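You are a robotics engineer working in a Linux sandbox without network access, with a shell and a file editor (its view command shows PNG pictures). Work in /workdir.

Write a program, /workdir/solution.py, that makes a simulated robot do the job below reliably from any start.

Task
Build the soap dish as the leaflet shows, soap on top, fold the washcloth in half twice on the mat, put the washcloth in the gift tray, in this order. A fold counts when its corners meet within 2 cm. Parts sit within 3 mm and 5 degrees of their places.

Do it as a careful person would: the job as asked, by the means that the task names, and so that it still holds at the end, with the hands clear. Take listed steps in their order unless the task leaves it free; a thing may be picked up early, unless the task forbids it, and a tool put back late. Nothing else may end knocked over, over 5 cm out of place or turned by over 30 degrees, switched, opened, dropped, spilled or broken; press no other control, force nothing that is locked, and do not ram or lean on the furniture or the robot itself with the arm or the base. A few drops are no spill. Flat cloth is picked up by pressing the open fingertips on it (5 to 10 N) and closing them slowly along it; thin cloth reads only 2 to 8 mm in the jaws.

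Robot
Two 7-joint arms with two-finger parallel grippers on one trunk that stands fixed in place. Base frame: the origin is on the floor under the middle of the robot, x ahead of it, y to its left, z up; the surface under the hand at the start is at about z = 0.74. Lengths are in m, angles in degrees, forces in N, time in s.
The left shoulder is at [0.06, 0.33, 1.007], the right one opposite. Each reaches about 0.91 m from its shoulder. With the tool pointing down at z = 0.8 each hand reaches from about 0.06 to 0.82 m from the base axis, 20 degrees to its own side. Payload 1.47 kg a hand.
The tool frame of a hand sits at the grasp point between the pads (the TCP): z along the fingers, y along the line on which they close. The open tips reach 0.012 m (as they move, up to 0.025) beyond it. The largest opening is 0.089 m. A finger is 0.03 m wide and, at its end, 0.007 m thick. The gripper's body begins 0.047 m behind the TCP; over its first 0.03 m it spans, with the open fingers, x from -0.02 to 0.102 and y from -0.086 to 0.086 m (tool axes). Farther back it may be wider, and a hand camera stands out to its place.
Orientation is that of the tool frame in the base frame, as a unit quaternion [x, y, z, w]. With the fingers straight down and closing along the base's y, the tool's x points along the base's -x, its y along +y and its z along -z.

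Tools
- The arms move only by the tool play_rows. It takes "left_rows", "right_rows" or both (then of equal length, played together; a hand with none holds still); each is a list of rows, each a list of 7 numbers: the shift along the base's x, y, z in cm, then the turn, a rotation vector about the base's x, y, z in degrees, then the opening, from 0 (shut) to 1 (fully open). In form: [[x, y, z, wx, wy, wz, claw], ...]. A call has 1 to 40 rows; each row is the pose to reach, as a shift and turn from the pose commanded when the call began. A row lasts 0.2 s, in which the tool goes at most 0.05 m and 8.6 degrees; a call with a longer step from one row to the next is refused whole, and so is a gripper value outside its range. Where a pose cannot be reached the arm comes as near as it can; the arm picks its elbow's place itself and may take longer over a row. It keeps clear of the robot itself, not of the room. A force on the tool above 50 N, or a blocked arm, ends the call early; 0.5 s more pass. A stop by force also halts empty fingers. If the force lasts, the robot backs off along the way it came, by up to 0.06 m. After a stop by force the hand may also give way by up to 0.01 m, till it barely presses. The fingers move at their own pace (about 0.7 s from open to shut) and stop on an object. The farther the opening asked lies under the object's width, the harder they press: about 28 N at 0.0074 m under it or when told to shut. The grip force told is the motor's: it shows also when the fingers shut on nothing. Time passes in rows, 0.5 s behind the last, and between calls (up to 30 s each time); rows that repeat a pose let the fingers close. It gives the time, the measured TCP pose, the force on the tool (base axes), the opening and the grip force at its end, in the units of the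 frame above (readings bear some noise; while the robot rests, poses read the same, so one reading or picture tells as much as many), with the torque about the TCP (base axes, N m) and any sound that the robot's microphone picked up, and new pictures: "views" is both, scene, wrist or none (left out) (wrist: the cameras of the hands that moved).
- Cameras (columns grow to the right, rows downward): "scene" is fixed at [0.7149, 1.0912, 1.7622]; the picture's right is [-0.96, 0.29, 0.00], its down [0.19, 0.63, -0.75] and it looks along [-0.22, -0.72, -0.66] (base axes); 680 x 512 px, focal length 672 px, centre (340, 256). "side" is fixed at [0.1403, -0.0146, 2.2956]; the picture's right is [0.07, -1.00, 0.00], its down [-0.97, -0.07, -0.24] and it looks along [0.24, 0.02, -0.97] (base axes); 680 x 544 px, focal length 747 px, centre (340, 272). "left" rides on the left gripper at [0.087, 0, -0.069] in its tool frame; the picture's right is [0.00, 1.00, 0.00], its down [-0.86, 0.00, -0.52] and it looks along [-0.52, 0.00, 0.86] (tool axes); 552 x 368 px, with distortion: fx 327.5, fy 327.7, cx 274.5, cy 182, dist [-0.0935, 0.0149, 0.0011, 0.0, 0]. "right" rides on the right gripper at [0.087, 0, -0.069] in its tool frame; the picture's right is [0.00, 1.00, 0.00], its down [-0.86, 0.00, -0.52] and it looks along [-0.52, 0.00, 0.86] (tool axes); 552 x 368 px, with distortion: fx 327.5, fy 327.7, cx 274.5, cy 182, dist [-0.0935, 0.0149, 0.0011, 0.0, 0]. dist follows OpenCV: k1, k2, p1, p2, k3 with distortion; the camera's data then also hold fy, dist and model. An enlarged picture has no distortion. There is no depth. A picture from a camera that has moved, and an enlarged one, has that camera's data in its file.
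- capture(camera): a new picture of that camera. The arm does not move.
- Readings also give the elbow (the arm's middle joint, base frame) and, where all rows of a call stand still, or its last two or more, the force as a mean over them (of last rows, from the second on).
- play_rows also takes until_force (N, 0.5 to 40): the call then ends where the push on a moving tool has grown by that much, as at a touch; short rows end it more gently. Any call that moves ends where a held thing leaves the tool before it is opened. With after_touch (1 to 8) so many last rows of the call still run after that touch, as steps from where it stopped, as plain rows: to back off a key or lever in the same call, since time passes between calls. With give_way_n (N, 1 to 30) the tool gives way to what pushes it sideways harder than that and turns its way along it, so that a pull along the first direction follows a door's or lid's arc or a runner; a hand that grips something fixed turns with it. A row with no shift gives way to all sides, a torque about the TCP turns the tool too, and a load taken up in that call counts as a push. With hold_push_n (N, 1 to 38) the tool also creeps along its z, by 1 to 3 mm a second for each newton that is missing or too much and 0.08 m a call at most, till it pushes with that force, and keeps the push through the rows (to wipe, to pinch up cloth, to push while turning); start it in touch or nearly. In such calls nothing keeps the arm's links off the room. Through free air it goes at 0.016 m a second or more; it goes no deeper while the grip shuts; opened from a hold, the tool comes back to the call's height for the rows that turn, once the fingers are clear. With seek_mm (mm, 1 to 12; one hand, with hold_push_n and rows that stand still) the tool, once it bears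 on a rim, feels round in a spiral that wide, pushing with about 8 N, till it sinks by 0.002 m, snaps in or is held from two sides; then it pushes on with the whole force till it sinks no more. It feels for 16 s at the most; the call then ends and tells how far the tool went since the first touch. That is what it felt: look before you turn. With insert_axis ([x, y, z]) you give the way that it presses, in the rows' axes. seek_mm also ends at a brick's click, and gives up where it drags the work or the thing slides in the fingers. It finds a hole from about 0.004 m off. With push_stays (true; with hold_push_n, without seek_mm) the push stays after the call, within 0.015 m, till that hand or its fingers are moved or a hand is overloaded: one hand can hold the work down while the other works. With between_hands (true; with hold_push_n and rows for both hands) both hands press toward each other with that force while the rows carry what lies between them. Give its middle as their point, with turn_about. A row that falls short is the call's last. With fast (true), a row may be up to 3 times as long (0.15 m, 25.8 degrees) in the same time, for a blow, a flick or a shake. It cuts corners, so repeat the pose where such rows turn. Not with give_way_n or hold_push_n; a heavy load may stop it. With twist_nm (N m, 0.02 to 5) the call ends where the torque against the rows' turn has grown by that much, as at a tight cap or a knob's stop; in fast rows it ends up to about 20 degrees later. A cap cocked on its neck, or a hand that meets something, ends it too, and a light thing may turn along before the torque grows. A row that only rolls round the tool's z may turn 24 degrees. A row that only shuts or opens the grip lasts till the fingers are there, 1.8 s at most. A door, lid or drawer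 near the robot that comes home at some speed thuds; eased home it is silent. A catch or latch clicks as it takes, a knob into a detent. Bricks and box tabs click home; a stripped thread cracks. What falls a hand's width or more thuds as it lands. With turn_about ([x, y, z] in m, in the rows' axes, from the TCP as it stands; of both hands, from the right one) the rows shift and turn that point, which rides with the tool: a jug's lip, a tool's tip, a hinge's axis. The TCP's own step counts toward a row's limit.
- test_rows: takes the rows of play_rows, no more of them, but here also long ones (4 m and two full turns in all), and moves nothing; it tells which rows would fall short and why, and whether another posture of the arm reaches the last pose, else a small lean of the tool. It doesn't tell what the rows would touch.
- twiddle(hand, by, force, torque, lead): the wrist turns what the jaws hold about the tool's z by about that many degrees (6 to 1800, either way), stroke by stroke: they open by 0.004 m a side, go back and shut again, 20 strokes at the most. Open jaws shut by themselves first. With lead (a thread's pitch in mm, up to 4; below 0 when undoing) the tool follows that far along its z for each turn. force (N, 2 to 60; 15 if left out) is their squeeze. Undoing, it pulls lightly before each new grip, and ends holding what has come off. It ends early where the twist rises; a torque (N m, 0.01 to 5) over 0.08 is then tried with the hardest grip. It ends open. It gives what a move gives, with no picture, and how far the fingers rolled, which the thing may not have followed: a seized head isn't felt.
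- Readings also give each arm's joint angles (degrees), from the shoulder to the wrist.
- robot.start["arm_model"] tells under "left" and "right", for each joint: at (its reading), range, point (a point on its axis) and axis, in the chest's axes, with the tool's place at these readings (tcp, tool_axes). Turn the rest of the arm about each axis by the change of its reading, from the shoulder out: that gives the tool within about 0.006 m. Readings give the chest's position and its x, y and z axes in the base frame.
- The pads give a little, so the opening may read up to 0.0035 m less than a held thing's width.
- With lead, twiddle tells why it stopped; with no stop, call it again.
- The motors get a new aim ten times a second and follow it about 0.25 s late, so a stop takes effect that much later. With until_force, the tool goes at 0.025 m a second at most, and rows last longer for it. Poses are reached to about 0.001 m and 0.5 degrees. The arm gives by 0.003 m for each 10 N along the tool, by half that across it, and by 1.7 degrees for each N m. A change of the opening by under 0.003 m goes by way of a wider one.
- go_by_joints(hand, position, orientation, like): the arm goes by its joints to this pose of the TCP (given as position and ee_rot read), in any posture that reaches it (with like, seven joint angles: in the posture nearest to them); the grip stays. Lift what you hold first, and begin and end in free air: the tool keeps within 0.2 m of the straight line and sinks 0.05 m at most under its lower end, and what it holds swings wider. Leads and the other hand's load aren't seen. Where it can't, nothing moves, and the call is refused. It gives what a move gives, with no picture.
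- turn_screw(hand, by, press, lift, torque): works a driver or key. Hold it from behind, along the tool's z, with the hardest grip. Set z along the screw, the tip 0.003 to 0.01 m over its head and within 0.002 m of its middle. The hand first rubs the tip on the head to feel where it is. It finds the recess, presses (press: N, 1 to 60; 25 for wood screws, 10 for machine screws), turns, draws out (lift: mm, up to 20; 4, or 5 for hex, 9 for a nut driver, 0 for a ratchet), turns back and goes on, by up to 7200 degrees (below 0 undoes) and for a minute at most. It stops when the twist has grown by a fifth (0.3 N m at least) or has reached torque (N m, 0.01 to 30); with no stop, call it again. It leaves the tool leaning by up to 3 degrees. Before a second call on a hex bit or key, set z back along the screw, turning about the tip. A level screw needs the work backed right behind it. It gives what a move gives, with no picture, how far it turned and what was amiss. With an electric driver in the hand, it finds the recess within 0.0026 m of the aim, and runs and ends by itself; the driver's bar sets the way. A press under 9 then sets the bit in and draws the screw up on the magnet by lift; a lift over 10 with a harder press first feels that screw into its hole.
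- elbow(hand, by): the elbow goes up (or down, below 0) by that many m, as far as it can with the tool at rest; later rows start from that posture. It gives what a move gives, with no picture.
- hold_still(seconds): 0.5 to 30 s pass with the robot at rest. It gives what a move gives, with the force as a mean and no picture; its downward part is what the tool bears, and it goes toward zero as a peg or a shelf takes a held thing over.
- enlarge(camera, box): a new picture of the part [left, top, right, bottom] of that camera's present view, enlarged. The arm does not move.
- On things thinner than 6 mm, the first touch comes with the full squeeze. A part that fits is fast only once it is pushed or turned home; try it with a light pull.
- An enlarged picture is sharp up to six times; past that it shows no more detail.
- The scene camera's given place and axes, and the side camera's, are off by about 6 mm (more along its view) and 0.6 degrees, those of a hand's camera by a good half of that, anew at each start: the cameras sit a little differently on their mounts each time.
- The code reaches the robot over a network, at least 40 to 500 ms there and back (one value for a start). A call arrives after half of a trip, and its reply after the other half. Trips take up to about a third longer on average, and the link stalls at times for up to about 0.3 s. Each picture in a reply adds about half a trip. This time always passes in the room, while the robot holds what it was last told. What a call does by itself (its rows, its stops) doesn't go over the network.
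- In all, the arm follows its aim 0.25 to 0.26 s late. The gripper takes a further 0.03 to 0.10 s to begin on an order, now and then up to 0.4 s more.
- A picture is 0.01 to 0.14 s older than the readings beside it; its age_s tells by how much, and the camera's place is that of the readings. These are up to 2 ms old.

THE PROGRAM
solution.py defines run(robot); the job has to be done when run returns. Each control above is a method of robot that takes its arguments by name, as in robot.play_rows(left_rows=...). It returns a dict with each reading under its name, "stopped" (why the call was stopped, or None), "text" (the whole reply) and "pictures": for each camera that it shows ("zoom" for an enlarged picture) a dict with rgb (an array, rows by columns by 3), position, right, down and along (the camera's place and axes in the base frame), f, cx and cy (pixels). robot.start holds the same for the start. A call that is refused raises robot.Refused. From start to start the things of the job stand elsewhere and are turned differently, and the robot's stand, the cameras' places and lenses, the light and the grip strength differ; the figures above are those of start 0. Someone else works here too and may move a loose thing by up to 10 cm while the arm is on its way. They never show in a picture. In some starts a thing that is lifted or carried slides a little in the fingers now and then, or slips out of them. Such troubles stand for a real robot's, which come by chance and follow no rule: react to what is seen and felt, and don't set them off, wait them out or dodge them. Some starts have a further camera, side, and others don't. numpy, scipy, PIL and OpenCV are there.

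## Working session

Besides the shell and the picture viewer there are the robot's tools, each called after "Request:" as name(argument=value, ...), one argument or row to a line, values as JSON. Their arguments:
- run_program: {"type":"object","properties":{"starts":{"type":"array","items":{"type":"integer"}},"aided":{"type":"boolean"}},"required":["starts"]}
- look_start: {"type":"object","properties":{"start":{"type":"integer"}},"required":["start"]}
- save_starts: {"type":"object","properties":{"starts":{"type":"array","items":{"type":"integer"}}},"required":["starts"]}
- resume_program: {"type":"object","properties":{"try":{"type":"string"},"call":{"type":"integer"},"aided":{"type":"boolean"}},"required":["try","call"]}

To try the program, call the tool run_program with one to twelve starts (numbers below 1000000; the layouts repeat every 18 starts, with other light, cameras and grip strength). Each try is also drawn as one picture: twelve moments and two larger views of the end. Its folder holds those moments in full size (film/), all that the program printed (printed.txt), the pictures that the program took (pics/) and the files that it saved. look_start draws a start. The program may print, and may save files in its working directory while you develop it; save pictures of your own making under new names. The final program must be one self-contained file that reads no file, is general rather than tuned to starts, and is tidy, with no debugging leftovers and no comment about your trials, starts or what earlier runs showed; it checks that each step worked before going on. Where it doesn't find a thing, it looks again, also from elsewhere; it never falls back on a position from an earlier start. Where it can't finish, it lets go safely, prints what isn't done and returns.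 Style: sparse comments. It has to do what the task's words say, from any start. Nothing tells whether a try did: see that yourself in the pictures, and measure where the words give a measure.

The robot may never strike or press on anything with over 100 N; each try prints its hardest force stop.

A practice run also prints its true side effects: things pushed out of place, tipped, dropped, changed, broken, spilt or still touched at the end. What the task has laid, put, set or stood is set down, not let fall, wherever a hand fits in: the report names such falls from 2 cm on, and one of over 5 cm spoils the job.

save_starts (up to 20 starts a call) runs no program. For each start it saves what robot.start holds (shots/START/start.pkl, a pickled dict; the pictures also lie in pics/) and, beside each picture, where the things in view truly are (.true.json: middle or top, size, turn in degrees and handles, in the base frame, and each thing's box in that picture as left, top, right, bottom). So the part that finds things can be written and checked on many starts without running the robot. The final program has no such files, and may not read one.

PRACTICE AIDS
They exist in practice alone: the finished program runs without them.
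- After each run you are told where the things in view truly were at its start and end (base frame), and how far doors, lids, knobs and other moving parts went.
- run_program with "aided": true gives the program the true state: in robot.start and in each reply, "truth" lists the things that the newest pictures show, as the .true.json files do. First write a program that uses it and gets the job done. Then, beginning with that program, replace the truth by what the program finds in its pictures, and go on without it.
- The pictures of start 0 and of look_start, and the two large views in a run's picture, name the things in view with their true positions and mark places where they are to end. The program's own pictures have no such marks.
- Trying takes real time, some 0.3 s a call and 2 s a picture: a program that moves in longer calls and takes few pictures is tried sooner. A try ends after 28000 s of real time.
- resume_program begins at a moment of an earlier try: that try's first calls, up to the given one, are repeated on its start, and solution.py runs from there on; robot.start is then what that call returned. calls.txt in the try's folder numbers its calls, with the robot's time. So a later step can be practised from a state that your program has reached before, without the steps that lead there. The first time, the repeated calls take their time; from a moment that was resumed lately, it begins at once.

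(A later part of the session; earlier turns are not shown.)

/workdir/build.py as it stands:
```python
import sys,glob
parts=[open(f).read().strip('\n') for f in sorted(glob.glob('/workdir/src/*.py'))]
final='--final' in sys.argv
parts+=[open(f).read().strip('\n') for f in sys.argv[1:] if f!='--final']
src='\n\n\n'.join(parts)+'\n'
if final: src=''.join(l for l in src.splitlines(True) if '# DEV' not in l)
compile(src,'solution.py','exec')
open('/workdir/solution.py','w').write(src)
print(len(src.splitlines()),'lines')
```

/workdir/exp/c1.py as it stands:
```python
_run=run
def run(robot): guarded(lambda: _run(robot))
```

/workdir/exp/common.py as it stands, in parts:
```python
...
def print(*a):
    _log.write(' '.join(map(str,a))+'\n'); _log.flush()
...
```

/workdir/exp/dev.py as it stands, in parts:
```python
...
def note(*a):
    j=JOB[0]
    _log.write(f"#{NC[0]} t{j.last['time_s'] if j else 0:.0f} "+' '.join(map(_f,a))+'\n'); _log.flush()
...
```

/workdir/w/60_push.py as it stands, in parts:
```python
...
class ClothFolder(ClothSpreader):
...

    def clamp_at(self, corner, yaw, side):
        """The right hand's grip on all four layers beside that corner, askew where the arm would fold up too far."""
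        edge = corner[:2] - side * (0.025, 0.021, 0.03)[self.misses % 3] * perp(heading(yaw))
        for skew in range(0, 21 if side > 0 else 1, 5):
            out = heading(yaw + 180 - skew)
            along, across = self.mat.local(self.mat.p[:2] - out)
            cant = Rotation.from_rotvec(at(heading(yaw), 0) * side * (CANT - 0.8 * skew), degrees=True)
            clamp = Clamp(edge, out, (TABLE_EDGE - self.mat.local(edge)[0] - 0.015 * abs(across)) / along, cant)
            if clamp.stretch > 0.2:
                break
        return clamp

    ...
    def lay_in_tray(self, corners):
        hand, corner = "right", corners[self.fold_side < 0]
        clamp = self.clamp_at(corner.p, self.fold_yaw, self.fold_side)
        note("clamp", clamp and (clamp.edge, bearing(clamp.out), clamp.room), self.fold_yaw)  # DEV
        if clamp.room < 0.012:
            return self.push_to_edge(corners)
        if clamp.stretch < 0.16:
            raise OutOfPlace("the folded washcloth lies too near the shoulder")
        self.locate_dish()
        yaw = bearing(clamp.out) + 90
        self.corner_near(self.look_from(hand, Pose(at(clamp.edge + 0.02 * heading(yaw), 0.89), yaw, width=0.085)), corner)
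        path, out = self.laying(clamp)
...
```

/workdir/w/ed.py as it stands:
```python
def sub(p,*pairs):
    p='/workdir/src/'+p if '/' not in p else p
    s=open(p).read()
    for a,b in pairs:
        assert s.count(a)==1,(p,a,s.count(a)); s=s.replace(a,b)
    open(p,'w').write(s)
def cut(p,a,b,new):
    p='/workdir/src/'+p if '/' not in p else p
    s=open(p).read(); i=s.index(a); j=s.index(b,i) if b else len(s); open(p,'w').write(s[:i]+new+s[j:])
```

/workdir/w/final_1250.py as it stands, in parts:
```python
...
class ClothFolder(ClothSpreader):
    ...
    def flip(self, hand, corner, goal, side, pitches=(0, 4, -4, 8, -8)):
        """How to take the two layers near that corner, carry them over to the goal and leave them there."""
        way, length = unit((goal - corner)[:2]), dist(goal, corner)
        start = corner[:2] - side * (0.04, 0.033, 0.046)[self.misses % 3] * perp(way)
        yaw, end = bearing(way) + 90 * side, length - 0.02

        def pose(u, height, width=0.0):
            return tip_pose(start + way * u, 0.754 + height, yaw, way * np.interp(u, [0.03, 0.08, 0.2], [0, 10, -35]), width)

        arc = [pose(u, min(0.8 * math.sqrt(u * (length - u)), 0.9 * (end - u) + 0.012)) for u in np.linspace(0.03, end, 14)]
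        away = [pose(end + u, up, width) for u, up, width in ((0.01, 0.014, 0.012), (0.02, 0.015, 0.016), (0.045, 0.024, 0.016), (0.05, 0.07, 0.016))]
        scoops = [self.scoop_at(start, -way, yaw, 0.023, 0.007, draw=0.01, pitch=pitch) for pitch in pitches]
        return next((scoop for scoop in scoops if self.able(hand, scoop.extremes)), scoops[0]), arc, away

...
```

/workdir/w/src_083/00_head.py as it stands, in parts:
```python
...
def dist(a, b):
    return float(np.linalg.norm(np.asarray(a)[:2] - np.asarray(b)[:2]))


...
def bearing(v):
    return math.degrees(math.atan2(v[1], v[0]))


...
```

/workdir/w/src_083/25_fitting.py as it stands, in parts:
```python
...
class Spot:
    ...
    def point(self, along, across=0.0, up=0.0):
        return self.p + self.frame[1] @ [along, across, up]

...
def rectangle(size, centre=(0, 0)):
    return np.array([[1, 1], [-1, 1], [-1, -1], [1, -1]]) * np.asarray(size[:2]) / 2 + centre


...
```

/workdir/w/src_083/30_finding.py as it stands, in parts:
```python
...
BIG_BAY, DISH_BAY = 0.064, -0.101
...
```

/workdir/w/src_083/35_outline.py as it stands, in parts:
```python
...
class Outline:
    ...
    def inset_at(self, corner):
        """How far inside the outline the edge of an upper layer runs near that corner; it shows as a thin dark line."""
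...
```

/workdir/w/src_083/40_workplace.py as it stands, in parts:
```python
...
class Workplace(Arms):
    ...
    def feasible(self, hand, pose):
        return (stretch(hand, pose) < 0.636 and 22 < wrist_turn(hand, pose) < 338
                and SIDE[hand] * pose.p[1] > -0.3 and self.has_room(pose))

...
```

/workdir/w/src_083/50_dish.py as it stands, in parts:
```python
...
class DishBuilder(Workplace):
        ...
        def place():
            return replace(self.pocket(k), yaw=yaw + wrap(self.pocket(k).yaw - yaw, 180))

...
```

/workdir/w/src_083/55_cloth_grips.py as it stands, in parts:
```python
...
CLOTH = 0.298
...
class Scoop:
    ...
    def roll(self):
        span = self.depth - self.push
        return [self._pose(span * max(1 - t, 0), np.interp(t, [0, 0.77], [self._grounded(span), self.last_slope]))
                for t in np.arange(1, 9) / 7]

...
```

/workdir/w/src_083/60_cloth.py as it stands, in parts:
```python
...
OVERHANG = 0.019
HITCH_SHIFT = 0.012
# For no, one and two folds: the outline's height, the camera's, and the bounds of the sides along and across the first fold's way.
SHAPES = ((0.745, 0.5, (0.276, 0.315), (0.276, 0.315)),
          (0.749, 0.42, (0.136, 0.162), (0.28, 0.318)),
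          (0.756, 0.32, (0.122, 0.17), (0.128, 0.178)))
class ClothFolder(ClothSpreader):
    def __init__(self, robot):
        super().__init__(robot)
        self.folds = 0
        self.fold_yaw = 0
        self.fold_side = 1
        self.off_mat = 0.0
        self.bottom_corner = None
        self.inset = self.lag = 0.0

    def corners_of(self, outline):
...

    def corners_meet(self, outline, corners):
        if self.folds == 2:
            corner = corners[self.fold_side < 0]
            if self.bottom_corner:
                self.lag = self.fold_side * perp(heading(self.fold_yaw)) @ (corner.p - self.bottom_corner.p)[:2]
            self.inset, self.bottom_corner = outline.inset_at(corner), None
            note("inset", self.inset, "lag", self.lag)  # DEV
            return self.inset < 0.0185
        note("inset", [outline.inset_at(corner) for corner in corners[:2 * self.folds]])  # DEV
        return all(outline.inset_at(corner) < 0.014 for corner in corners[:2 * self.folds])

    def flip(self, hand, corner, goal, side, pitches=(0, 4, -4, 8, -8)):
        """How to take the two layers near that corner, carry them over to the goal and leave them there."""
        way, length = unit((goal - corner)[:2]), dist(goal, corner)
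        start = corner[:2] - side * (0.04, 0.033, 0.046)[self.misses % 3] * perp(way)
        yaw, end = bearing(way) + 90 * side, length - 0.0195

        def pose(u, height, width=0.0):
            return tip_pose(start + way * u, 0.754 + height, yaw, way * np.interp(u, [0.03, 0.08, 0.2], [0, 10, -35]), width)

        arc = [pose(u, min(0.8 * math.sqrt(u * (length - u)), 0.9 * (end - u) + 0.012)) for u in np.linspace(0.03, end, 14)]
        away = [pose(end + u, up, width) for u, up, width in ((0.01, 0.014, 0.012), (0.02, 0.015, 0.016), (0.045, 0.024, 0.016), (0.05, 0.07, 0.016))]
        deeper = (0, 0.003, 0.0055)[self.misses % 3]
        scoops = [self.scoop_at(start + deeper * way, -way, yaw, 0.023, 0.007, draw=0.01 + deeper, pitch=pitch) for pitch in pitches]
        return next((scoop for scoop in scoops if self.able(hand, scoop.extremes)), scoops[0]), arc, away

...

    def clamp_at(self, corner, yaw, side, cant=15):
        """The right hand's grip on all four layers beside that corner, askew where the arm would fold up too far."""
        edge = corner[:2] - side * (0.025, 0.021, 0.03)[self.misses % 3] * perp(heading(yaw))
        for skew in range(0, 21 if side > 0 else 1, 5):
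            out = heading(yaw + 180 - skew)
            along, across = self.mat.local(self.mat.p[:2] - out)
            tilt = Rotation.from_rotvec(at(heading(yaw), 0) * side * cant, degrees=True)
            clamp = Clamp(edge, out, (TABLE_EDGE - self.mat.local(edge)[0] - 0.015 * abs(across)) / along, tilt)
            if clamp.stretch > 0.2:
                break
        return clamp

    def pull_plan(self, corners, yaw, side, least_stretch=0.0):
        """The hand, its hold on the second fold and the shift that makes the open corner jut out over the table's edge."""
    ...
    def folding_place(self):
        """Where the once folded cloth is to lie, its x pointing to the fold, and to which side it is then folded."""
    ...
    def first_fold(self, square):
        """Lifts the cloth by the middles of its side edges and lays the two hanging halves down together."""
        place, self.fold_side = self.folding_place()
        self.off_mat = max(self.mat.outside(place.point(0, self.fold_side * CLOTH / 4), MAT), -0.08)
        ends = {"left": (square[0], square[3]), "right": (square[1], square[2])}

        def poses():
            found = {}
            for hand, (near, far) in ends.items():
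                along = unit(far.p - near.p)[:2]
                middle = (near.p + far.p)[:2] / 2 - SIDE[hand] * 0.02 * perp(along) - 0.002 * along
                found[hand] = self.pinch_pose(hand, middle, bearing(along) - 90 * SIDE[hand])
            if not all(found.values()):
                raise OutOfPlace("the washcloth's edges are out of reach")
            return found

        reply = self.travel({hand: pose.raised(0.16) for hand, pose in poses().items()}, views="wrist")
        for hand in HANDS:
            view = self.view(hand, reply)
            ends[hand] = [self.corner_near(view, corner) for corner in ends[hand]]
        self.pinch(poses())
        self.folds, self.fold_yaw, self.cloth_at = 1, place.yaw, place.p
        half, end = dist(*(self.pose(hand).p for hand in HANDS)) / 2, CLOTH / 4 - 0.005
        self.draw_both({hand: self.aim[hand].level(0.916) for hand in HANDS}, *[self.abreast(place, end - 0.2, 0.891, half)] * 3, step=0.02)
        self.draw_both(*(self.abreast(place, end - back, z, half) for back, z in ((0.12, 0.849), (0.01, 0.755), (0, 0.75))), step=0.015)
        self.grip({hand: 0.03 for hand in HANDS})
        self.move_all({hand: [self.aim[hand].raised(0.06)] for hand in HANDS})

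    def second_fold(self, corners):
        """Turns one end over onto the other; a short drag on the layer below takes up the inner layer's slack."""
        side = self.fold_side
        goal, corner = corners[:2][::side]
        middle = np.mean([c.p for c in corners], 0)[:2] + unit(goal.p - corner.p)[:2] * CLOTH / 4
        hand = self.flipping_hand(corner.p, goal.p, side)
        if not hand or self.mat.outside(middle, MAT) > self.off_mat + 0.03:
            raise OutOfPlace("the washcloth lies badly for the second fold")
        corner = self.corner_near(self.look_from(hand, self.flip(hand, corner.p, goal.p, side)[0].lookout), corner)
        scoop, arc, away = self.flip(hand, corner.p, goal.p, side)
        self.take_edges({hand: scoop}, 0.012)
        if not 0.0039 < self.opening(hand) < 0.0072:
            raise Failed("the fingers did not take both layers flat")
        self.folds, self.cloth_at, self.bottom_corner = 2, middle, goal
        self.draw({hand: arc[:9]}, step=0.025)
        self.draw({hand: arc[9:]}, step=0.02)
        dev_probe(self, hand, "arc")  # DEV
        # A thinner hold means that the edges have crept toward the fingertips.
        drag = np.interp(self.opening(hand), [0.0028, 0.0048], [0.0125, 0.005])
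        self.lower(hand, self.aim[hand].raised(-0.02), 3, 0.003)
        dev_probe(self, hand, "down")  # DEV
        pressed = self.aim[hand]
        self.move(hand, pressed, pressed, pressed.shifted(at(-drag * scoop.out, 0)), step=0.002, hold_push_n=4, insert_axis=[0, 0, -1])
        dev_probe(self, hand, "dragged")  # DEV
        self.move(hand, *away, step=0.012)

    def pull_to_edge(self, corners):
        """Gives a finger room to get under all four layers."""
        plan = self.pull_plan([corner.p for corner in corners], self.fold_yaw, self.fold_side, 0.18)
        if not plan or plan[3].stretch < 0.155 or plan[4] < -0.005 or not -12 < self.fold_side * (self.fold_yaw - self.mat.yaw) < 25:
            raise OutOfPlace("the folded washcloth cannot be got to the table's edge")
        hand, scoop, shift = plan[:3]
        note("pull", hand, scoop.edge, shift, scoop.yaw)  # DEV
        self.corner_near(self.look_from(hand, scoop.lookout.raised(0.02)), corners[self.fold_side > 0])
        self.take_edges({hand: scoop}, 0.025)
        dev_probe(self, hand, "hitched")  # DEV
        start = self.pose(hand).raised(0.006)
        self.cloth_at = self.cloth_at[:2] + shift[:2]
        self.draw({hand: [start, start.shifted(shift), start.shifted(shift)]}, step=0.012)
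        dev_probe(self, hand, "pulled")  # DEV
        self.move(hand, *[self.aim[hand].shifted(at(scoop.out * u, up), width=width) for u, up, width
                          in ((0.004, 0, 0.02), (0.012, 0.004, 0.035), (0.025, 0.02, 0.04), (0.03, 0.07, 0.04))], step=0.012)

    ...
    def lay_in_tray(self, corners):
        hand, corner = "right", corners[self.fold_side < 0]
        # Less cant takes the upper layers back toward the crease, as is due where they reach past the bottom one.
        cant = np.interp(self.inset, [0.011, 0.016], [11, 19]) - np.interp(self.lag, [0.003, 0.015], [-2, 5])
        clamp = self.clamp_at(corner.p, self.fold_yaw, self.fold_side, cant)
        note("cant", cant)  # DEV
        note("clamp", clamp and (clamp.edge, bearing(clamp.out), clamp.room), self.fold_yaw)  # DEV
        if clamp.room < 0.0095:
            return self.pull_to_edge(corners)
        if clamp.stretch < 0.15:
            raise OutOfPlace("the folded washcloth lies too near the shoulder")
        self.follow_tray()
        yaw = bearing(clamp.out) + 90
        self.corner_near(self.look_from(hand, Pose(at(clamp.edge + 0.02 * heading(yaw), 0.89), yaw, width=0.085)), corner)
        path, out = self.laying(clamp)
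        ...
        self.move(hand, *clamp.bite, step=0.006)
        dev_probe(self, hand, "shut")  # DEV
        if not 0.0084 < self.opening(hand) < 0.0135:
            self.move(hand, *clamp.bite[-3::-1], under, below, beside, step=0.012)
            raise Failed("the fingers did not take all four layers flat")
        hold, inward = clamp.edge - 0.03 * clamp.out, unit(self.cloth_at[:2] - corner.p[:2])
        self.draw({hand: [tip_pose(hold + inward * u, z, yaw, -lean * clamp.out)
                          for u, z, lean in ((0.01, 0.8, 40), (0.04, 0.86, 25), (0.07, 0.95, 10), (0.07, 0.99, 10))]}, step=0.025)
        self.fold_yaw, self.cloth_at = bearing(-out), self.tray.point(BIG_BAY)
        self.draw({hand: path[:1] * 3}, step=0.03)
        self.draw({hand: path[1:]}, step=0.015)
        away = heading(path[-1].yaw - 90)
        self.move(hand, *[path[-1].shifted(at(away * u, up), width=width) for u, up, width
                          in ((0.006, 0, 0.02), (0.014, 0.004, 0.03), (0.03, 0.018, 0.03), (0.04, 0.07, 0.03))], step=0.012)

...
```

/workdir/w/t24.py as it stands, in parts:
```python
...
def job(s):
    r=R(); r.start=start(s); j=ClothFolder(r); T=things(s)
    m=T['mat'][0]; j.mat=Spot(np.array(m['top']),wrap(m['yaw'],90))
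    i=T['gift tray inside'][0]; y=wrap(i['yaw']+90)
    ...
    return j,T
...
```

```bash
cd /workdir; python3 - <<'E'
exec(open('w/ed.py').read())
cut('60_cloth.py',"    def corners_meet(","    def flip(",'''    def corners_meet(self, outline, corners):
        if self.folds < 2:
            note("inset", [outline.inset_at(corner) for corner in corners[:2 * self.folds]])  # DEV
            return all(outline.inset_at(corner) < 0.014 for corner in corners[:2 * self.folds])
        (corner, near), far = corners[:2][::self.fold_side], corners[:1:-1][::self.fold_side][0]
        inset = outline.inset_at(corner)
        if self.stage == "folded":
            self.flap = dist(corner.p, near.p)
        # Less cant takes the upper layers back toward the crease, as is due where they reach past the bottom one.
        self.cant = min(np.interp(self.flap, [0.151, 0.158], [13, 0]) + np.interp(inset, [0.012, 0.016], [0, 10]), 20)
        note("inset", inset, "flap", self.flap, "open", dist(corner.p, far.p), self.stage, "cant", self.cant)  # DEV
        return inset < MOST_INSET[self.stage] and (self.stage == "laid" or dist(corner.p, far.p) < 0.1565)

''')
sub('60_cloth.py',
("HITCH_SHIFT = 0.012\n",'HITCH_SHIFT = 0.012\nUSUAL_CANT = 15\nMOST_INSET = {"folded": 0.0185, "pulled": 0.017, "laid": 0.0152}\n'),
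("        self.bottom_corner = None\n        self.inset = self.lag = 0.0\n",'        self.stage, self.flap, self.cant = "folded", CLOTH / 2, USUAL_CANT\n'),
("        self.folds, self.cloth_at, self.bottom_corner = 2, middle, goal\n",'        self.folds, self.cloth_at, self.stage = 2, middle, "folded"\n'),
("def clamp_at(self, corner, yaw, side, cant=15):","def clamp_at(self, corner, yaw, side):"),
("* side * cant, degrees","* side * self.cant, degrees"),
("        place, self.fold_side = self.folding_place()\n","        self.cant = USUAL_CANT\n        place, self.fold_side = self.folding_place()\n"),
("        self.cloth_at = self.cloth_at[:2] + shift[:2]\n",'        self.cloth_at, self.stage = self.cloth_at[:2] + shift[:2], "pulled"\n'),
("        self.fold_yaw, self.cloth_at = bearing(-out), self.tray.point(BIG_BAY)\n",'        self.fold_yaw, self.cloth_at, self.stage = bearing(-out), self.tray.point(BIG_BAY), "laid"\n'),
("[0.0125, 0.005])","[0.012, 0.0035])"),
("length - 0.0195\n","length - 0.02\n"))
cut('60_cloth.py',"        # Less cant takes the upper layers back toward the crease, as is due where they reach past the bottom one.\n        cant =",'        note("clamp", clamp',"        clamp = self.clamp_at(corner.p, self.fold_yaw, self.fold_side)\n")
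E
python3 build.py exp/dev.py exp/c1.py; python3 w/undef.py
cat > w/t34.py <<'E'
exec(open('/workdir/w/t24.py').read().split("if __name__")[0])
for s in map(int,sys.argv[1:]):
    j,T=job(s); place,side=j.folding_place(); j.fold_side=side; j.fold_yaw=place.yaw
    quarter = [place.point(*xy) for xy in np.roll(rectangle((CLOTH / 2, CLOTH / 2), (0, side * CLOTH / 4)), -1, 0)]
    o=[]
    for j.cant in (0,8,20):
        hand,scoop,shift,cl,gap=j.pull_plan(quarter,place.yaw,side,0.18)
        o.append((hand,np.round(shift[:2],3).tolist(),round(cl.stretch,3),all(j.feasible('right',p) for p in cl.approach)))
    print(s,side,o)
E
for s in "14" "13 11 0" "15 8 10" "5" "6" "12 9 17"; do python3 w/t34.py $s & done; wait
```

```text
2271 lines
undefined {}
self attrs set()
unused ['save_state', 'variant', 'load_state'] ['T0']
13 -1 [('right', [-0.095, 0.156], 0.186, True), ('right', [-0.095, 0.129], 0.188, True), ('right', [-0.095, 0.129], 0.233, True)]
11 -1 [('right', [-0.095, 0.129], 0.191, True), ('right', [-0.095, 0.129], 0.208, True), ('right', [-0.095, 0.129], 0.238, True)]
0 -1 [('right', [-0.095, 0.129], 0.219, True), ('right', [-0.095, 0.129], 0.246, True), ('right', [-0.095, 0.129], 0.289, True)]
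15 1 [('right', [-0.095, -0.129], 0.296, True), ('right', [-0.095, -0.129], 0.272, True), ('right', [-0.095, -0.129], 0.241, True)]
8 -1 [('right', [-0.095, 0.186], 0.322, True), ('right', [-0.095, 0.186], 0.353, True), ('right', [-0.095, 0.186], 0.399, True)]
10 -1 [('right', [-0.095, 0.129], 0.258, True), ('right', [-0.095, 0.129], 0.288, True), ('right', [-0.095, 0.129], 0.333, True)]
14 -1 [('right', [-0.105, 0.249], 0.167, True), ('right', [-0.105, 0.231], 0.188, True), ('right', [-0.105, 0.204], 0.207, True)]
5 -1 [('left', [-0.046, 0.068], 0.26, True), ('left', [-0.046, 0.068], 0.278, True), ('left', [-0.046, 0.068], 0.307, True)]
12 -1 [('left', [-0.055, 0.114], 0.369, True), ('left', [-0.055, 0.114], 0.398, True), ('left', [-0.055, 0.114], 0.442, True)]
9 -1 [('left', [-0.085, 0.168], 0.419, True), ('left', [-0.085, 0.168], 0.45, True), ('left', [-0.085, 0.168], 0.495, True)]
17 -1 [('left', [-0.095, 0.186], 0.427, True), ('left', [-0.095, 0.186], 0.457, True), ('left', [-0.095, 0.186], 0.503, True)]
6 -1 [('left', [-0.075, 0.15], 0.412, True), ('left', [-0.075, 0.15], 0.442, True), ('left', [-0.075, 0.15], 0.487, True)]
```

```bash
cd /workdir; cp -r src w/src_084
```

```text
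(no output)
```

Request:
run_program(
  starts=[318,314,310,307,313,315,320,312,316,323,311,319],
  aided=true,
)

```text
start 318: the program ran to its end; ended at 1108 s after 533 calls; force stops 0; side effects: none; picture: runs/084_start318/film.png
truly, at the start (base frame, m): slat middle [0.458, 0.237, 0.748], turned -93.0 degrees; slat middle [0.447, 0.186, 0.748], turned 74.0 degrees; slat middle [0.556, 0.331, 0.748], turned -92.0 degrees; slat middle [0.524, 0.069, 0.748], turned 115.0 degrees; slat middle [0.573, -0.027, 0.75], turned 102.0 degrees; slat middle [0.431, -0.01, 0.748], turned 139.0 degrees; orange soap middle [0.56, -0.347, 0.759], turned -40.0 degrees; washcloth middle [0.68, 0.16, 0.759], its own corners [[0.695, 0.163, 0.743], [0.751, 0.06, 0.743], [0.546, 0.182, 0.743], [0.703, 0.31, 0.744]], 39% lying open; mat top [0.612, -0.19, 0.742], turned 90.0 degrees; gift tray inside top [0.56, -0.347, 0.746], turned 148.0 degrees; soap dish middle [0.648, -0.207, 0.754], turned -32.0 degrees; gift tray middle [0.594, -0.293, 0.754], turned -32.0 degrees
truly, at the end (base frame, m): slat middle [0.619, -0.193, 0.763], turned 149.0 degrees; slat middle [0.641, -0.207, 0.763], turned -31.0 degrees; slat middle [0.596, -0.18, 0.763], turned 149.0 degrees; slat middle [0.663, -0.22, 0.763], turned 149.0 degrees; slat middle [0.708, -0.247, 0.763], turned 149.0 degrees; slat middle [0.685, -0.234, 0.763], turned 149.0 degrees; orange soap middle [0.652, -0.214, 0.785], turned -31.0 degrees; washcloth middle [0.551, -0.344, 0.758], its own corners [[0.46, -0.368, 0.77], [0.452, -0.377, 0.758], [0.452, -0.378, 0.752], [0.465, -0.379, 0.749]], 26% lying open; mat top [0.612, -0.19, 0.742], turned 90.0 degrees; gift tray inside top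 [0.56, -0.347, 0.746], turned 148.0 degrees
All done.

start 314: the program ran to its end; ended at 716 s after 332 calls; force stops 0; side effects: none; picture: runs/084_start314/film.png
truly, at the start (base frame, m): slat middle [0.38, 0.064, 0.75], turned 48.0 degrees; slat middle [0.432, 0.218, 0.748], turned -141.0 degrees; slat middle [0.419, -0.098, 0.75], turned 96.0 degrees; slat middle [0.402, 0.439, 0.748], turned 94.0 degrees; slat middle [0.592, 0.0, 0.75], turned -85.0 degrees; slat middle [0.395, 0.137, 0.75], turned 78.0 degrees; orange soap middle [0.542, -0.467, 0.757], turned 25.0 degrees; washcloth middle [0.58, 0.342, 0.76], its own corners [[0.583, 0.341, 0.743], [0.632, 0.234, 0.743], [0.465, 0.377, 0.743], [0.625, 0.48, 0.744]], 34% lying open; mat top [0.512, -0.04, 0.742], turned 90.0 degrees; gift tray inside top [0.542, -0.467, 0.744], turned -147.0 degrees; soap dish middle [0.452, -0.328, 0.752], turned 33.0 degrees; gift tray middle [0.507, -0.413, 0.752], turned 33.0 degrees
truly, at the end (base frame, m): slat middle [0.443, -0.335, 0.761], turned 32.0 degrees; slat middle [0.488, -0.307, 0.761], turned -148.0 degrees; slat middle [0.399, -0.362, 0.761], turned 32.0 degrees; slat middle [0.509, -0.293, 0.761], turned 32.0 degrees; slat middle [0.421, -0.349, 0.761], turned -148.0 degrees; slat middle [0.465, -0.322, 0.761], turned 32.0 degrees; orange soap middle [0.455, -0.328, 0.783], turned 32.0 degrees; washcloth middle [0.536, -0.455, 0.756], its own corners [[0.444, -0.435, 0.769], [0.435, -0.438, 0.759], [0.432, -0.439, 0.753], [0.441, -0.433, 0.747]], 27% lying open; mat top [0.512, -0.04, 0.742], turned 90.0 degrees; gift tray inside top [0.542, -0.467, 0.744], turned -147.0 degrees; gift tray middle [0.507, -0.413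, 0.752], turned 33.0 degrees; soap dish middle [0.454, -0.328, 0.752], turned 32.0 degrees; brown soap bar middle [0.13, -0.769, 1.139], turned 89.0 degrees
All done.

start 310: the program ran to its end; ended at 700 s after 341 calls; force stops 0; side effects: none; picture: runs/084_start310/film.png
truly, at the start (base frame, m): slat middle [0.553, 0.496, 0.748], turned 40.0 degrees; slat middle [0.441, 0.139, 0.75], turned -25.0 degrees; slat middle [0.474, 0.274, 0.748], turned 64.0 degrees; slat middle [0.612, 0.174, 0.75], turned -104.0 degrees; slat middle [0.469, 0.007, 0.75], turned 129.0 degrees; slat middle [0.464, 0.436, 0.748], turned -29.0 degrees; orange soap middle [0.52, -0.305, 0.758], turned -142.0 degrees; washcloth middle [0.608, 0.37, 0.759], its own corners [[0.618, 0.374, 0.743], [0.663, 0.256, 0.743], [0.494, 0.413, 0.743], [0.653, 0.512, 0.744]], 37% lying open; mat top [0.562, 0.01, 0.742], turned 90.0 degrees; gift tray inside top [0.52, -0.305, 0.745], turned 46.0 degrees; gift tray middle [0.566, -0.35, 0.753], turned -134.0 degrees
truly, at the end (base frame, m): slat middle [0.677, -0.384, 0.762], turned -134.0 degrees; slat middle [0.604, -0.458, 0.762], turned -134.0 degrees; slat middle [0.641, -0.421, 0.762], turned -134.0 degrees; slat middle [0.623, -0.44, 0.762], turned 46.0 degrees; slat middle [0.586, -0.477, 0.762], turned 46.0 degrees; slat middle [0.659, -0.403, 0.762], turned 45.0 degrees; orange soap middle [0.633, -0.431, 0.783], turned -134.0 degrees; washcloth middle [0.494, -0.291, 0.759], its own corners [[0.393, -0.298, 0.774], [0.398, -0.3, 0.782], [0.405, -0.292, 0.787], [0.401, -0.29, 0.768]], 26% lying open; mat top [0.562, 0.01, 0.742], turned 90.0 degrees; gift tray inside top [0.52, -0.306, 0.745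], turned 46.0 degrees; gift tray middle [0.566, -0.351, 0.753], turned -134.0 degrees; soap dish middle [0.632, -0.43, 0.752], turned -134.0 degrees
All done.

start 307: the program ran to its end; ended at 580 s after 292 calls; force stops 0; side effects: none; picture: runs/084_start307/film.png
truly, at the start (base frame, m): slat middle [0.539, 0.262, 0.748], turned 18.0 degrees; slat middle [0.441, 0.154, 0.75], turned 7.0 degrees; slat middle [0.478, 0.267, 0.748], turned 157.0 degrees; slat middle [0.709, 0.022, 0.75], turned 77.0 degrees; slat middle [0.565, -0.041, 0.75], turned -79.0 degrees; slat middle [0.555, 0.138, 0.75], turned 117.0 degrees; orange soap middle [0.67, -0.265, 0.759], turned 124.0 degrees; washcloth middle [0.705, 0.302, 0.761], its own corners [[0.713, 0.301, 0.743], [0.746, 0.19, 0.745], [0.62, 0.372, 0.743], [0.782, 0.431, 0.744]], 35% lying open; mat top [0.612, -0.04, 0.742], turned 90.0 degrees; gift tray inside top [0.67, -0.265, 0.746], turned -48.0 degrees; soap dish middle [0.547, -0.375, 0.753], turned 132.0 degrees; gift tray middle [0.622, -0.308, 0.753], turned 132.0 degrees
truly, at the end (base frame, m): slat middle [0.523, -0.352, 0.762], turned -48.0 degrees; slat middle [0.541, -0.371, 0.762], turned -48.0 degrees; slat middle [0.505, -0.333, 0.763], turned -48.0 degrees; slat middle [0.576, -0.409, 0.762], turned -48.0 degrees; slat middle [0.593, -0.428, 0.762], turned -48.0 degrees; slat middle [0.558, -0.39, 0.762], turned 132.0 degrees; orange soap middle [0.551, -0.381, 0.784], turned 132.0 degrees; washcloth middle [0.671, -0.269, 0.76], its own corners [[0.654, -0.361, 0.772], [0.664, -0.365, 0.748], [0.661, -0.372, 0.753], [0.665, -0.373, 0.758]], 26% lying open; mat top [0.612, -0.04, 0.742], turned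 90.0 degrees; gift tray inside top [0.67, -0.266, 0.746], turned -48.0 degrees; soap dish middle [0.55, -0.381, 0.753], turned 132.0 degrees; brown soap bar middle [0.23, -0.769, 1.139], turned 89.0 degrees; gift tray middle [0.622, -0.308, 0.753], turned 132.0 degrees; brown soap bar middle [0.166, -0.759, 1.139], turned 93.0 degrees; brown soap bar middle [0.102, -0.773, 1.139], turned 90.0 degrees
All done.

start 313: the program ran to its end; ended at 1166 s after 509 calls; force stops 0; side effects: none; picture: runs/084_start313/film.png
truly, at the start (base frame, m): slat middle [0.396, 0.01, 0.75], turned -87.0 degrees; slat middle [0.424, 0.045, 0.75], turned 81.0 degrees; slat middle [0.489, 0.108, 0.748], turned 72.0 degrees; slat middle [0.452, -0.14, 0.75], turned 162.0 degrees; slat middle [0.597, -0.057, 0.75], turned -14.0 degrees; slat middle [0.508, -0.175, 0.75], turned 177.0 degrees; orange soap middle [0.475, -0.371, 0.758], turned -102.0 degrees; washcloth middle [0.593, 0.228, 0.758], its own corners [[0.607, 0.231, 0.743], [0.669, 0.124, 0.743], [0.475, 0.243, 0.743], [0.61, 0.382, 0.745]], 38% lying open; mat top [0.562, -0.14, 0.742], turned 90.0 degrees; gift tray inside top [0.475, -0.371, 0.745], turned 86.0 degrees; gift tray middle [0.539, -0.375, 0.753], turned -94.0 degrees; soap dish middle [0.64, -0.382, 0.753], turned -94.0 degrees
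truly, at the end (base frame, m): slat middle [0.638, -0.369, 0.763], turned -93.0 degrees; slat middle [0.639, -0.343, 0.763], turned 86.0 degrees; slat middle [0.641, -0.317, 0.763], turned 86.0 degrees; slat middle [0.635, -0.421, 0.762], turned 87.0 degrees; slat middle [0.637, -0.395, 0.763], turned -93.0 degrees; slat middle [0.633, -0.447, 0.762], turned 87.0 degrees; orange soap middle [0.637, -0.382, 0.784], turned -94.0 degrees; washcloth middle [0.467, -0.379, 0.76], its own corners [[0.408, -0.307, 0.749], [0.396, -0.304, 0.754], [0.395, -0.303, 0.761], [0.405, -0.304, 0.773]], 25% lying open; mat top [0.562, -0.14, 0.742], turned 90.0 degrees; gift tray inside top [0.475, -0.37, 0.745], turned 86.0 degrees; gift tray middle [0.539, -0.375, 0.753], turned -94.0 degrees; soap dish middle [0.637, -0.382, 0.753], turned -93.0 degrees
All done.

start 315: the program ran to its end; ended at 826 s after 432 calls; force stops 0; side effects: none; picture: runs/084_start315/film.png
truly, at the start (base frame, m): slat middle [0.438, 0.538, 0.748], turned -152.0 degrees; slat middle [0.557, 0.126, 0.75], turned 116.0 degrees; slat middle [0.393, 0.214, 0.75], turned -122.0 degrees; slat middle [0.506, 0.336, 0.748], turned 18.0 degrees; slat middle [0.41, 0.358, 0.748], turned -165.0 degrees; slat middle [0.569, 0.007, 0.75], turned -110.0 degrees; orange soap middle [0.6, -0.339, 0.758], turned 24.0 degrees; washcloth middle [0.66, 0.376, 0.759], its own corners [[0.662, 0.377, 0.742], [0.693, 0.263, 0.743], [0.569, 0.432, 0.743], [0.734, 0.499, 0.744]], 35% lying open; mat top [0.562, 0.06, 0.742], turned 90.0 degrees; gift tray inside top [0.6, -0.339, 0.745], turned -148.0 degrees; soap dish middle [0.512, -0.2, 0.754], turned 32.0 degrees; gift tray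 middle [0.566, -0.285, 0.753], turned 32.0 degrees
truly, at the end (base frame, m): slat middle [0.465, -0.23, 0.763], turned -147.0 degrees; slat middle [0.551, -0.173, 0.763], turned 33.0 degrees; slat middle [0.53, -0.187, 0.763], turned -147.0 degrees; slat middle [0.508, -0.201, 0.763], turned 33.0 degrees; slat middle [0.487, -0.216, 0.763], turned -147.0 degrees; slat middle [0.573, -0.159, 0.763], turned -147.0 degrees; orange soap middle [0.52, -0.194, 0.785], turned 33.0 degrees; washcloth middle [0.601, -0.349, 0.761], its own corners [[0.511, -0.324, 0.748], [0.508, -0.313, 0.768], [0.499, -0.32, 0.759], [0.502, -0.323, 0.752]], 26% lying open; mat top [0.562, 0.06, 0.742], turned 90.0 degrees; gift tray inside top [0.601, -0.339, 0.745], turned -148.0 degrees; gift tray middle [0.567, -0.285, 0.753], turned 32.0 degrees; soap dish middle [0.519, -0.194, 0.754], turned 33.0 degrees; brown soap bar middle [0.18, -0.669, 1.139], turned 89.0 degrees; brown soap bar middle [0.116, -0.659, 1.139], turned 93.0 degrees
All done.

start 320: the program ran to its end; ended at 922 s after 387 calls; force stops 0; side effects: none; picture: runs/084_start320/film.png
truly, at the start (base frame, m): slat middle [0.428, 0.033, 0.748], turned 19.0 degrees; slat middle [0.405, 0.186, 0.748], turned 148.0 degrees; slat middle [0.596, -0.317, 0.75], turned 1.0 degrees; slat middle [0.324, -0.222, 0.75], turned -12.0 degrees; slat middle [0.46, -0.05, 0.748], turned 99.0 degrees; slat middle [0.354, -0.309, 0.75], turned -107.0 degrees; orange soap middle [0.428, -0.718, 0.757], turned -5.0 degrees; washcloth middle [0.601, 0.023, 0.759], its own corners [[0.616, 0.022, 0.743], [0.669, -0.08, 0.743], [0.486, 0.044, 0.743], [0.611, 0.181, 0.744]], 37% lying open;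 mat top [0.512, -0.29, 0.742], turned 90.0 degrees; gift tray inside top [0.428, -0.718, 0.744], turned -177.0 degrees; soap dish middle [0.418, -0.553, 0.752], turned 3.0 degrees; gift tray middle [0.424, -0.654, 0.752], turned 3.0 degrees
truly, at the end (base frame, m): slat middle [0.383, -0.555, 0.761], turned 4.0 degrees; slat middle [0.358, -0.557, 0.761], turned 3.0 degrees; slat middle [0.462, -0.55, 0.761], turned 4.0 degrees; slat middle [0.435, -0.552, 0.761], turned 3.0 degrees; slat middle [0.41, -0.554, 0.761], turned 4.0 degrees; slat middle [0.488, -0.549, 0.761], turned -177.0 degrees; orange soap middle [0.423, -0.554, 0.783], turned 3.0 degrees; washcloth middle [0.427, -0.717, 0.758], its own corners [[0.34, -0.66, 0.762], [0.342, -0.658, 0.754], [0.352, -0.656, 0.747], [0.348, -0.66, 0.768]], 26% lying open; mat top [0.512, -0.29, 0.742], turned 90.0 degrees; gift tray inside top [0.428, -0.718, 0.744], turned -177.0 degrees; gift tray middle [0.425, -0.654, 0.752], turned 3.0 degrees; soap dish middle [0.422, -0.553, 0.752], turned 4.0 degrees
All done.

start 312: the program ran to its end; ended at 766 s after 331 calls; force stops 0; side effects: none; picture: runs/084_start312/film.png
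truly, at the start (base frame, m): slat middle [0.538, 0.344, 0.748], turned -164.0 degrees; slat middle [0.428, 0.063, 0.748], turned 175.0 degrees; slat middle [0.618, -0.005, 0.75], turned -109.0 degrees; slat middle [0.483, -0.023, 0.75], turned -170.0 degrees; slat middle [0.657, -0.093, 0.75], turned 134.0 degrees; slat middle [0.547, 0.083, 0.75], turned 105.0 degrees; orange soap middle [0.671, -0.35, 0.758], turned 64.0 degrees; washcloth middle [0.635, 0.31, 0.76], its own corners [[0.646, 0.307, 0.743], [0.68, 0.198, 0.746], [0.568, 0.382, 0.743], [0.721, 0.432, 0.744]], 37% lying open; mat top [0.612, -0.09, 0.742], turned 90.0 degrees; gift tray inside top [0.671, -0.35, 0.745], turned -108.0 degrees; soap dish middle [0.514, -0.298, 0.754], turned 72.0 degrees; gift tray middle [0.61, -0.33, 0.753], turned 72.0 degrees
truly, at the end (base frame, m): slat middle [0.526, -0.248, 0.764], turned -109.0 degrees; slat middle [0.509, -0.297, 0.763], turned 71.0 degrees; slat middle [0.501, -0.322, 0.763], turned -109.0 degrees; slat middle [0.492, -0.347, 0.763], turned 71.0 degrees; slat middle [0.484, -0.371, 0.762], turned 71.0 degrees; slat middle [0.518, -0.273, 0.763], turned 71.0 degrees; orange soap middle [0.505, -0.309, 0.785], turned 71.0 degrees; washcloth middle [0.672, -0.339, 0.757], its own corners [[0.64, -0.252, 0.77], [0.627, -0.245, 0.763], [0.627, -0.246, 0.755], [0.636, -0.248, 0.749]], 27% lying open; mat top [0.612, -0.09, 0.742], turned 90.0 degrees; gift tray inside top [0.671, -0.35, 0.745], turned -108.0 degrees; soap dish middle [0.505, -0.31, 0.754], turned 71.0 degrees; brown soap bar middle [0.23, -0.819, 1.139], turned 89.0 degrees; gift tray middle [0.61, -0.33, 0.753], turned 72.0 degrees; brown soap bar middle [0.166, -0.809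, 1.139], turned 93.0 degrees; brown soap bar middle [0.102, -0.823, 1.139], turned 90.0 degrees
All done.

start 316: the program ran to its end; ended at 471 s after 241 calls; force stops 0; side effects: none; picture: runs/084_start316/film.png
truly, at the start (base frame, m): slat middle [0.474, 0.169, 0.75], turned 157.0 degrees; slat middle [0.361, 0.42, 0.748], turned -118.0 degrees; slat middle [0.356, 0.04, 0.75], turned -129.0 degrees; slat middle [0.442, 0.315, 0.748], turned 150.0 degrees; slat middle [0.439, -0.054, 0.75], turned 153.0 degrees; slat middle [0.341, -0.027, 0.75], turned -91.0 degrees; orange soap middle [0.568, -0.337, 0.757], turned 90.0 degrees; washcloth middle [0.618, 0.362, 0.76], its own corners [[0.627, 0.359, 0.743], [0.664, 0.248, 0.743], [0.509, 0.415, 0.743], [0.665, 0.503, 0.744]], 35% lying open; mat top [0.512, 0.01, 0.742], turned 90.0 degrees; gift tray inside top [0.568, -0.337, 0.744], turned -82.0 degrees; soap dish middle [0.404, -0.359, 0.752], turned 98.0 degrees; gift tray middle [0.504, -0.346, 0.752], turned 98.0 degrees
truly, at the end (base frame, m): slat middle [0.41, -0.356, 0.761], turned 97.0 degrees; slat middle [0.405, -0.305, 0.761], turned 97.0 degrees; slat middle [0.416, -0.408, 0.761], turned 96.0 degrees; slat middle [0.408, -0.33, 0.761], turned -83.0 degrees; slat middle [0.419, -0.433, 0.761], turned 96.0 degrees; slat middle [0.413, -0.382, 0.761], turned -83.0 degrees; orange soap middle [0.414, -0.369, 0.783], turned 96.0 degrees; washcloth middle [0.569, -0.327, 0.756], its own corners [[0.484, -0.27, 0.752], [0.494, -0.276, 0.747], [0.496, -0.262, 0.767], [0.485, -0.265, 0.758]], 26% lying open; mat top [0.512, 0.01, 0.742], turned 90.0 degrees; gift tray inside top [0.568, -0.338, 0.744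], turned -82.0 degrees; soap dish middle [0.412, -0.369, 0.752], turned 97.0 degrees; gift tray middle [0.505, -0.346, 0.752], turned 98.0 degrees
All done.

start 323: the program ran to its end; ended at 614 s after 302 calls; force stops 0; side effects: none; picture: runs/084_start323/film.png
truly, at the start (base frame, m): slat middle [0.591, 0.194, 0.75], turned -110.0 degrees; slat middle [0.472, 0.403, 0.748], turned -17.0 degrees; slat middle [0.464, 0.13, 0.75], turned 46.0 degrees; slat middle [0.556, -0.015, 0.75], turned -128.0 degrees; slat middle [0.397, 0.309, 0.748], turned 157.0 degrees; slat middle [0.385, 0.039, 0.75], turned -44.0 degrees; orange soap middle [0.652, -0.287, 0.758], turned 69.0 degrees; washcloth middle [0.606, 0.347, 0.76], its own corners [[0.613, 0.344, 0.743], [0.66, 0.242, 0.743], [0.507, 0.369, 0.743], [0.649, 0.488, 0.744]], 32% lying open; mat top [0.562, 0.01, 0.742], turned 90.0 degrees; gift tray inside top [0.652, -0.287, 0.745], turned -103.0 degrees; soap dish middle [0.492, -0.249, 0.753], turned 77.0 degrees; gift tray middle [0.59, -0.272, 0.753], turned 77.0 degrees; leaflet middle [0.92, -0.107, 0.873], turned -91.0 degrees
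truly, at the end (base frame, m): slat middle [0.491, -0.241, 0.763], turned 78.0 degrees; slat middle [0.502, -0.189, 0.763], turned 78.0 degrees; slat middle [0.486, -0.266, 0.762], turned 78.0 degrees; slat middle [0.476, -0.317, 0.762], turned -102.0 degrees; slat middle [0.497, -0.215, 0.763], turned -102.0 degrees; slat middle [0.481, -0.291, 0.762], turned -102.0 degrees; orange soap middle [0.488, -0.254, 0.784], turned 78.0 degrees; washcloth middle [0.656, -0.276, 0.758], its own corners [[0.596, -0.191, 0.754], [0.595, -0.191, 0.761], [0.608, -0.194, 0.767], [0.611, -0.193, 0.749]], 26% lying open; mat top [0.562, 0.01, 0.742], turned 90.0 degrees; gift tray inside top [0.652, -0.286, 0.745], turned -103.0 degrees; soap dish middle [0.489, -0.253, 0.753], turned 78.0 degrees; gift tray middle [0.59, -0.272, 0.753], turned 77.0 degrees
All done.

start 311: the program ran to its end; ended at 651 s after 325 calls; force stops 0; side effects: none; picture: runs/084_start311/film.png
truly, at the start (base frame, m): slat middle [0.549, 0.333, 0.748], turned -30.0 degrees; slat middle [0.603, 0.409, 0.748], turned 98.0 degrees; slat middle [0.59, 0.093, 0.75], turned 67.0 degrees; slat middle [0.697, 0.184, 0.748], turned -82.0 degrees; slat middle [0.7, 0.006, 0.75], turned -164.0 degrees; slat middle [0.589, -0.109, 0.75], turned 158.0 degrees; orange soap middle [0.666, -0.334, 0.758], turned -161.0 degrees; washcloth middle [0.805, 0.324, 0.757], its own corners [[0.824, 0.32, 0.743], [0.865, 0.211, 0.743], [0.677, 0.343, 0.743], [0.857, 0.486, 0.744]], 42% lying open; mat top [0.712, -0.04, 0.742], turned 90.0 degrees; gift tray inside top [0.666, -0.334, 0.745], turned 27.0 degrees
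truly, at the end (base frame, m): slat middle [0.72, -0.492, 0.762], turned -153.0 degrees; slat middle [0.697, -0.504, 0.762], turned 27.0 degrees; slat middle [0.766, -0.468, 0.762], turned 27.0 degrees; slat middle [0.744, -0.48, 0.762], turned -153.0 degrees; slat middle [0.813, -0.444, 0.762], turned -153.0 degrees; slat middle [0.79, -0.456, 0.762], turned 27.0 degrees; orange soap middle [0.755, -0.473, 0.783], turned -152.0 degrees; washcloth middle [0.657, -0.338, 0.762], its own corners [[0.634, -0.439, 0.763], [0.633, -0.44, 0.755], [0.643, -0.436, 0.748], [0.623, -0.425, 0.767]], 24% lying open; mat top [0.712, -0.04, 0.742], turned 90.0 degrees; gift tray inside top [0.666, -0.334, 0.745], turned 27.0 degrees; brown soap bar middle [0.266, -0.759, 1.139], turned 93.0 degrees; brown soap bar middle [0.202, -0.772, 1.139], turned 90.0 degrees; gift tray middle [0.695, -0.391, 0.753], turned -153.0 degrees
All done.

start 319: the program ran to its end; ended at 662 s after 291 calls; force stops 0; side effects: none; picture: runs/084_start319/film.png
truly, at the start (base frame, m): slat middle [0.374, 0.263, 0.748], turned 137.0 degrees; slat middle [0.509, -0.058, 0.75], turned -22.0 degrees; slat middle [0.449, 0.158, 0.748], turned -155.0 degrees; slat middle [0.493, 0.459, 0.748], turned -68.0 degrees; slat middle [0.344, 0.163, 0.748], turned 38.0 degrees; slat middle [0.408, -0.131, 0.75], turned -163.0 degrees; orange soap middle [0.516, -0.415, 0.757], turned 156.0 degrees; washcloth middle [0.556, 0.247, 0.76], its own corners [[0.563, 0.243, 0.743], [0.61, 0.142, 0.743], [0.457, 0.269, 0.743], [0.599, 0.388, 0.744]], 32% lying open; mat top [0.512, -0.09, 0.742], turned 90.0 degrees; gift tray inside top [0.516, -0.415, 0.744], turned -16.0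 degrees; gift tray middle [0.499, -0.477, 0.752], turned 164.0 degrees
truly, at the end (base frame, m): slat middle [0.461, -0.57, 0.761], turned -15.0 degrees; slat middle [0.511, -0.584, 0.761], turned -15.0 degrees; slat middle [0.486, -0.577, 0.761], turned 165.0 degrees; slat middle [0.436, -0.563, 0.761], turned 165.0 degrees; slat middle [0.411, -0.556, 0.761], turned -15.0 degrees; slat middle [0.536, -0.591, 0.761], turned 165.0 degrees; orange soap middle [0.475, -0.573, 0.783], turned 165.0 degrees; washcloth middle [0.517, -0.417, 0.759], its own corners [[0.426, -0.469, 0.759], [0.43, -0.469, 0.753], [0.426, -0.465, 0.747], [0.43, -0.453, 0.765]], 25% lying open; mat top [0.512, -0.09, 0.742], turned 90.0 degrees; gift tray inside top [0.517, -0.416, 0.744], turned -16.0 degrees; soap dish middle [0.473, -0.574, 0.752], turned 165.0 degrees; gift tray middle [0.5, -0.477, 0.752], turned 164.0 degrees; brown soap bar middle [0.13, -0.819, 1.139], turned 89.0 degrees
All done.
```

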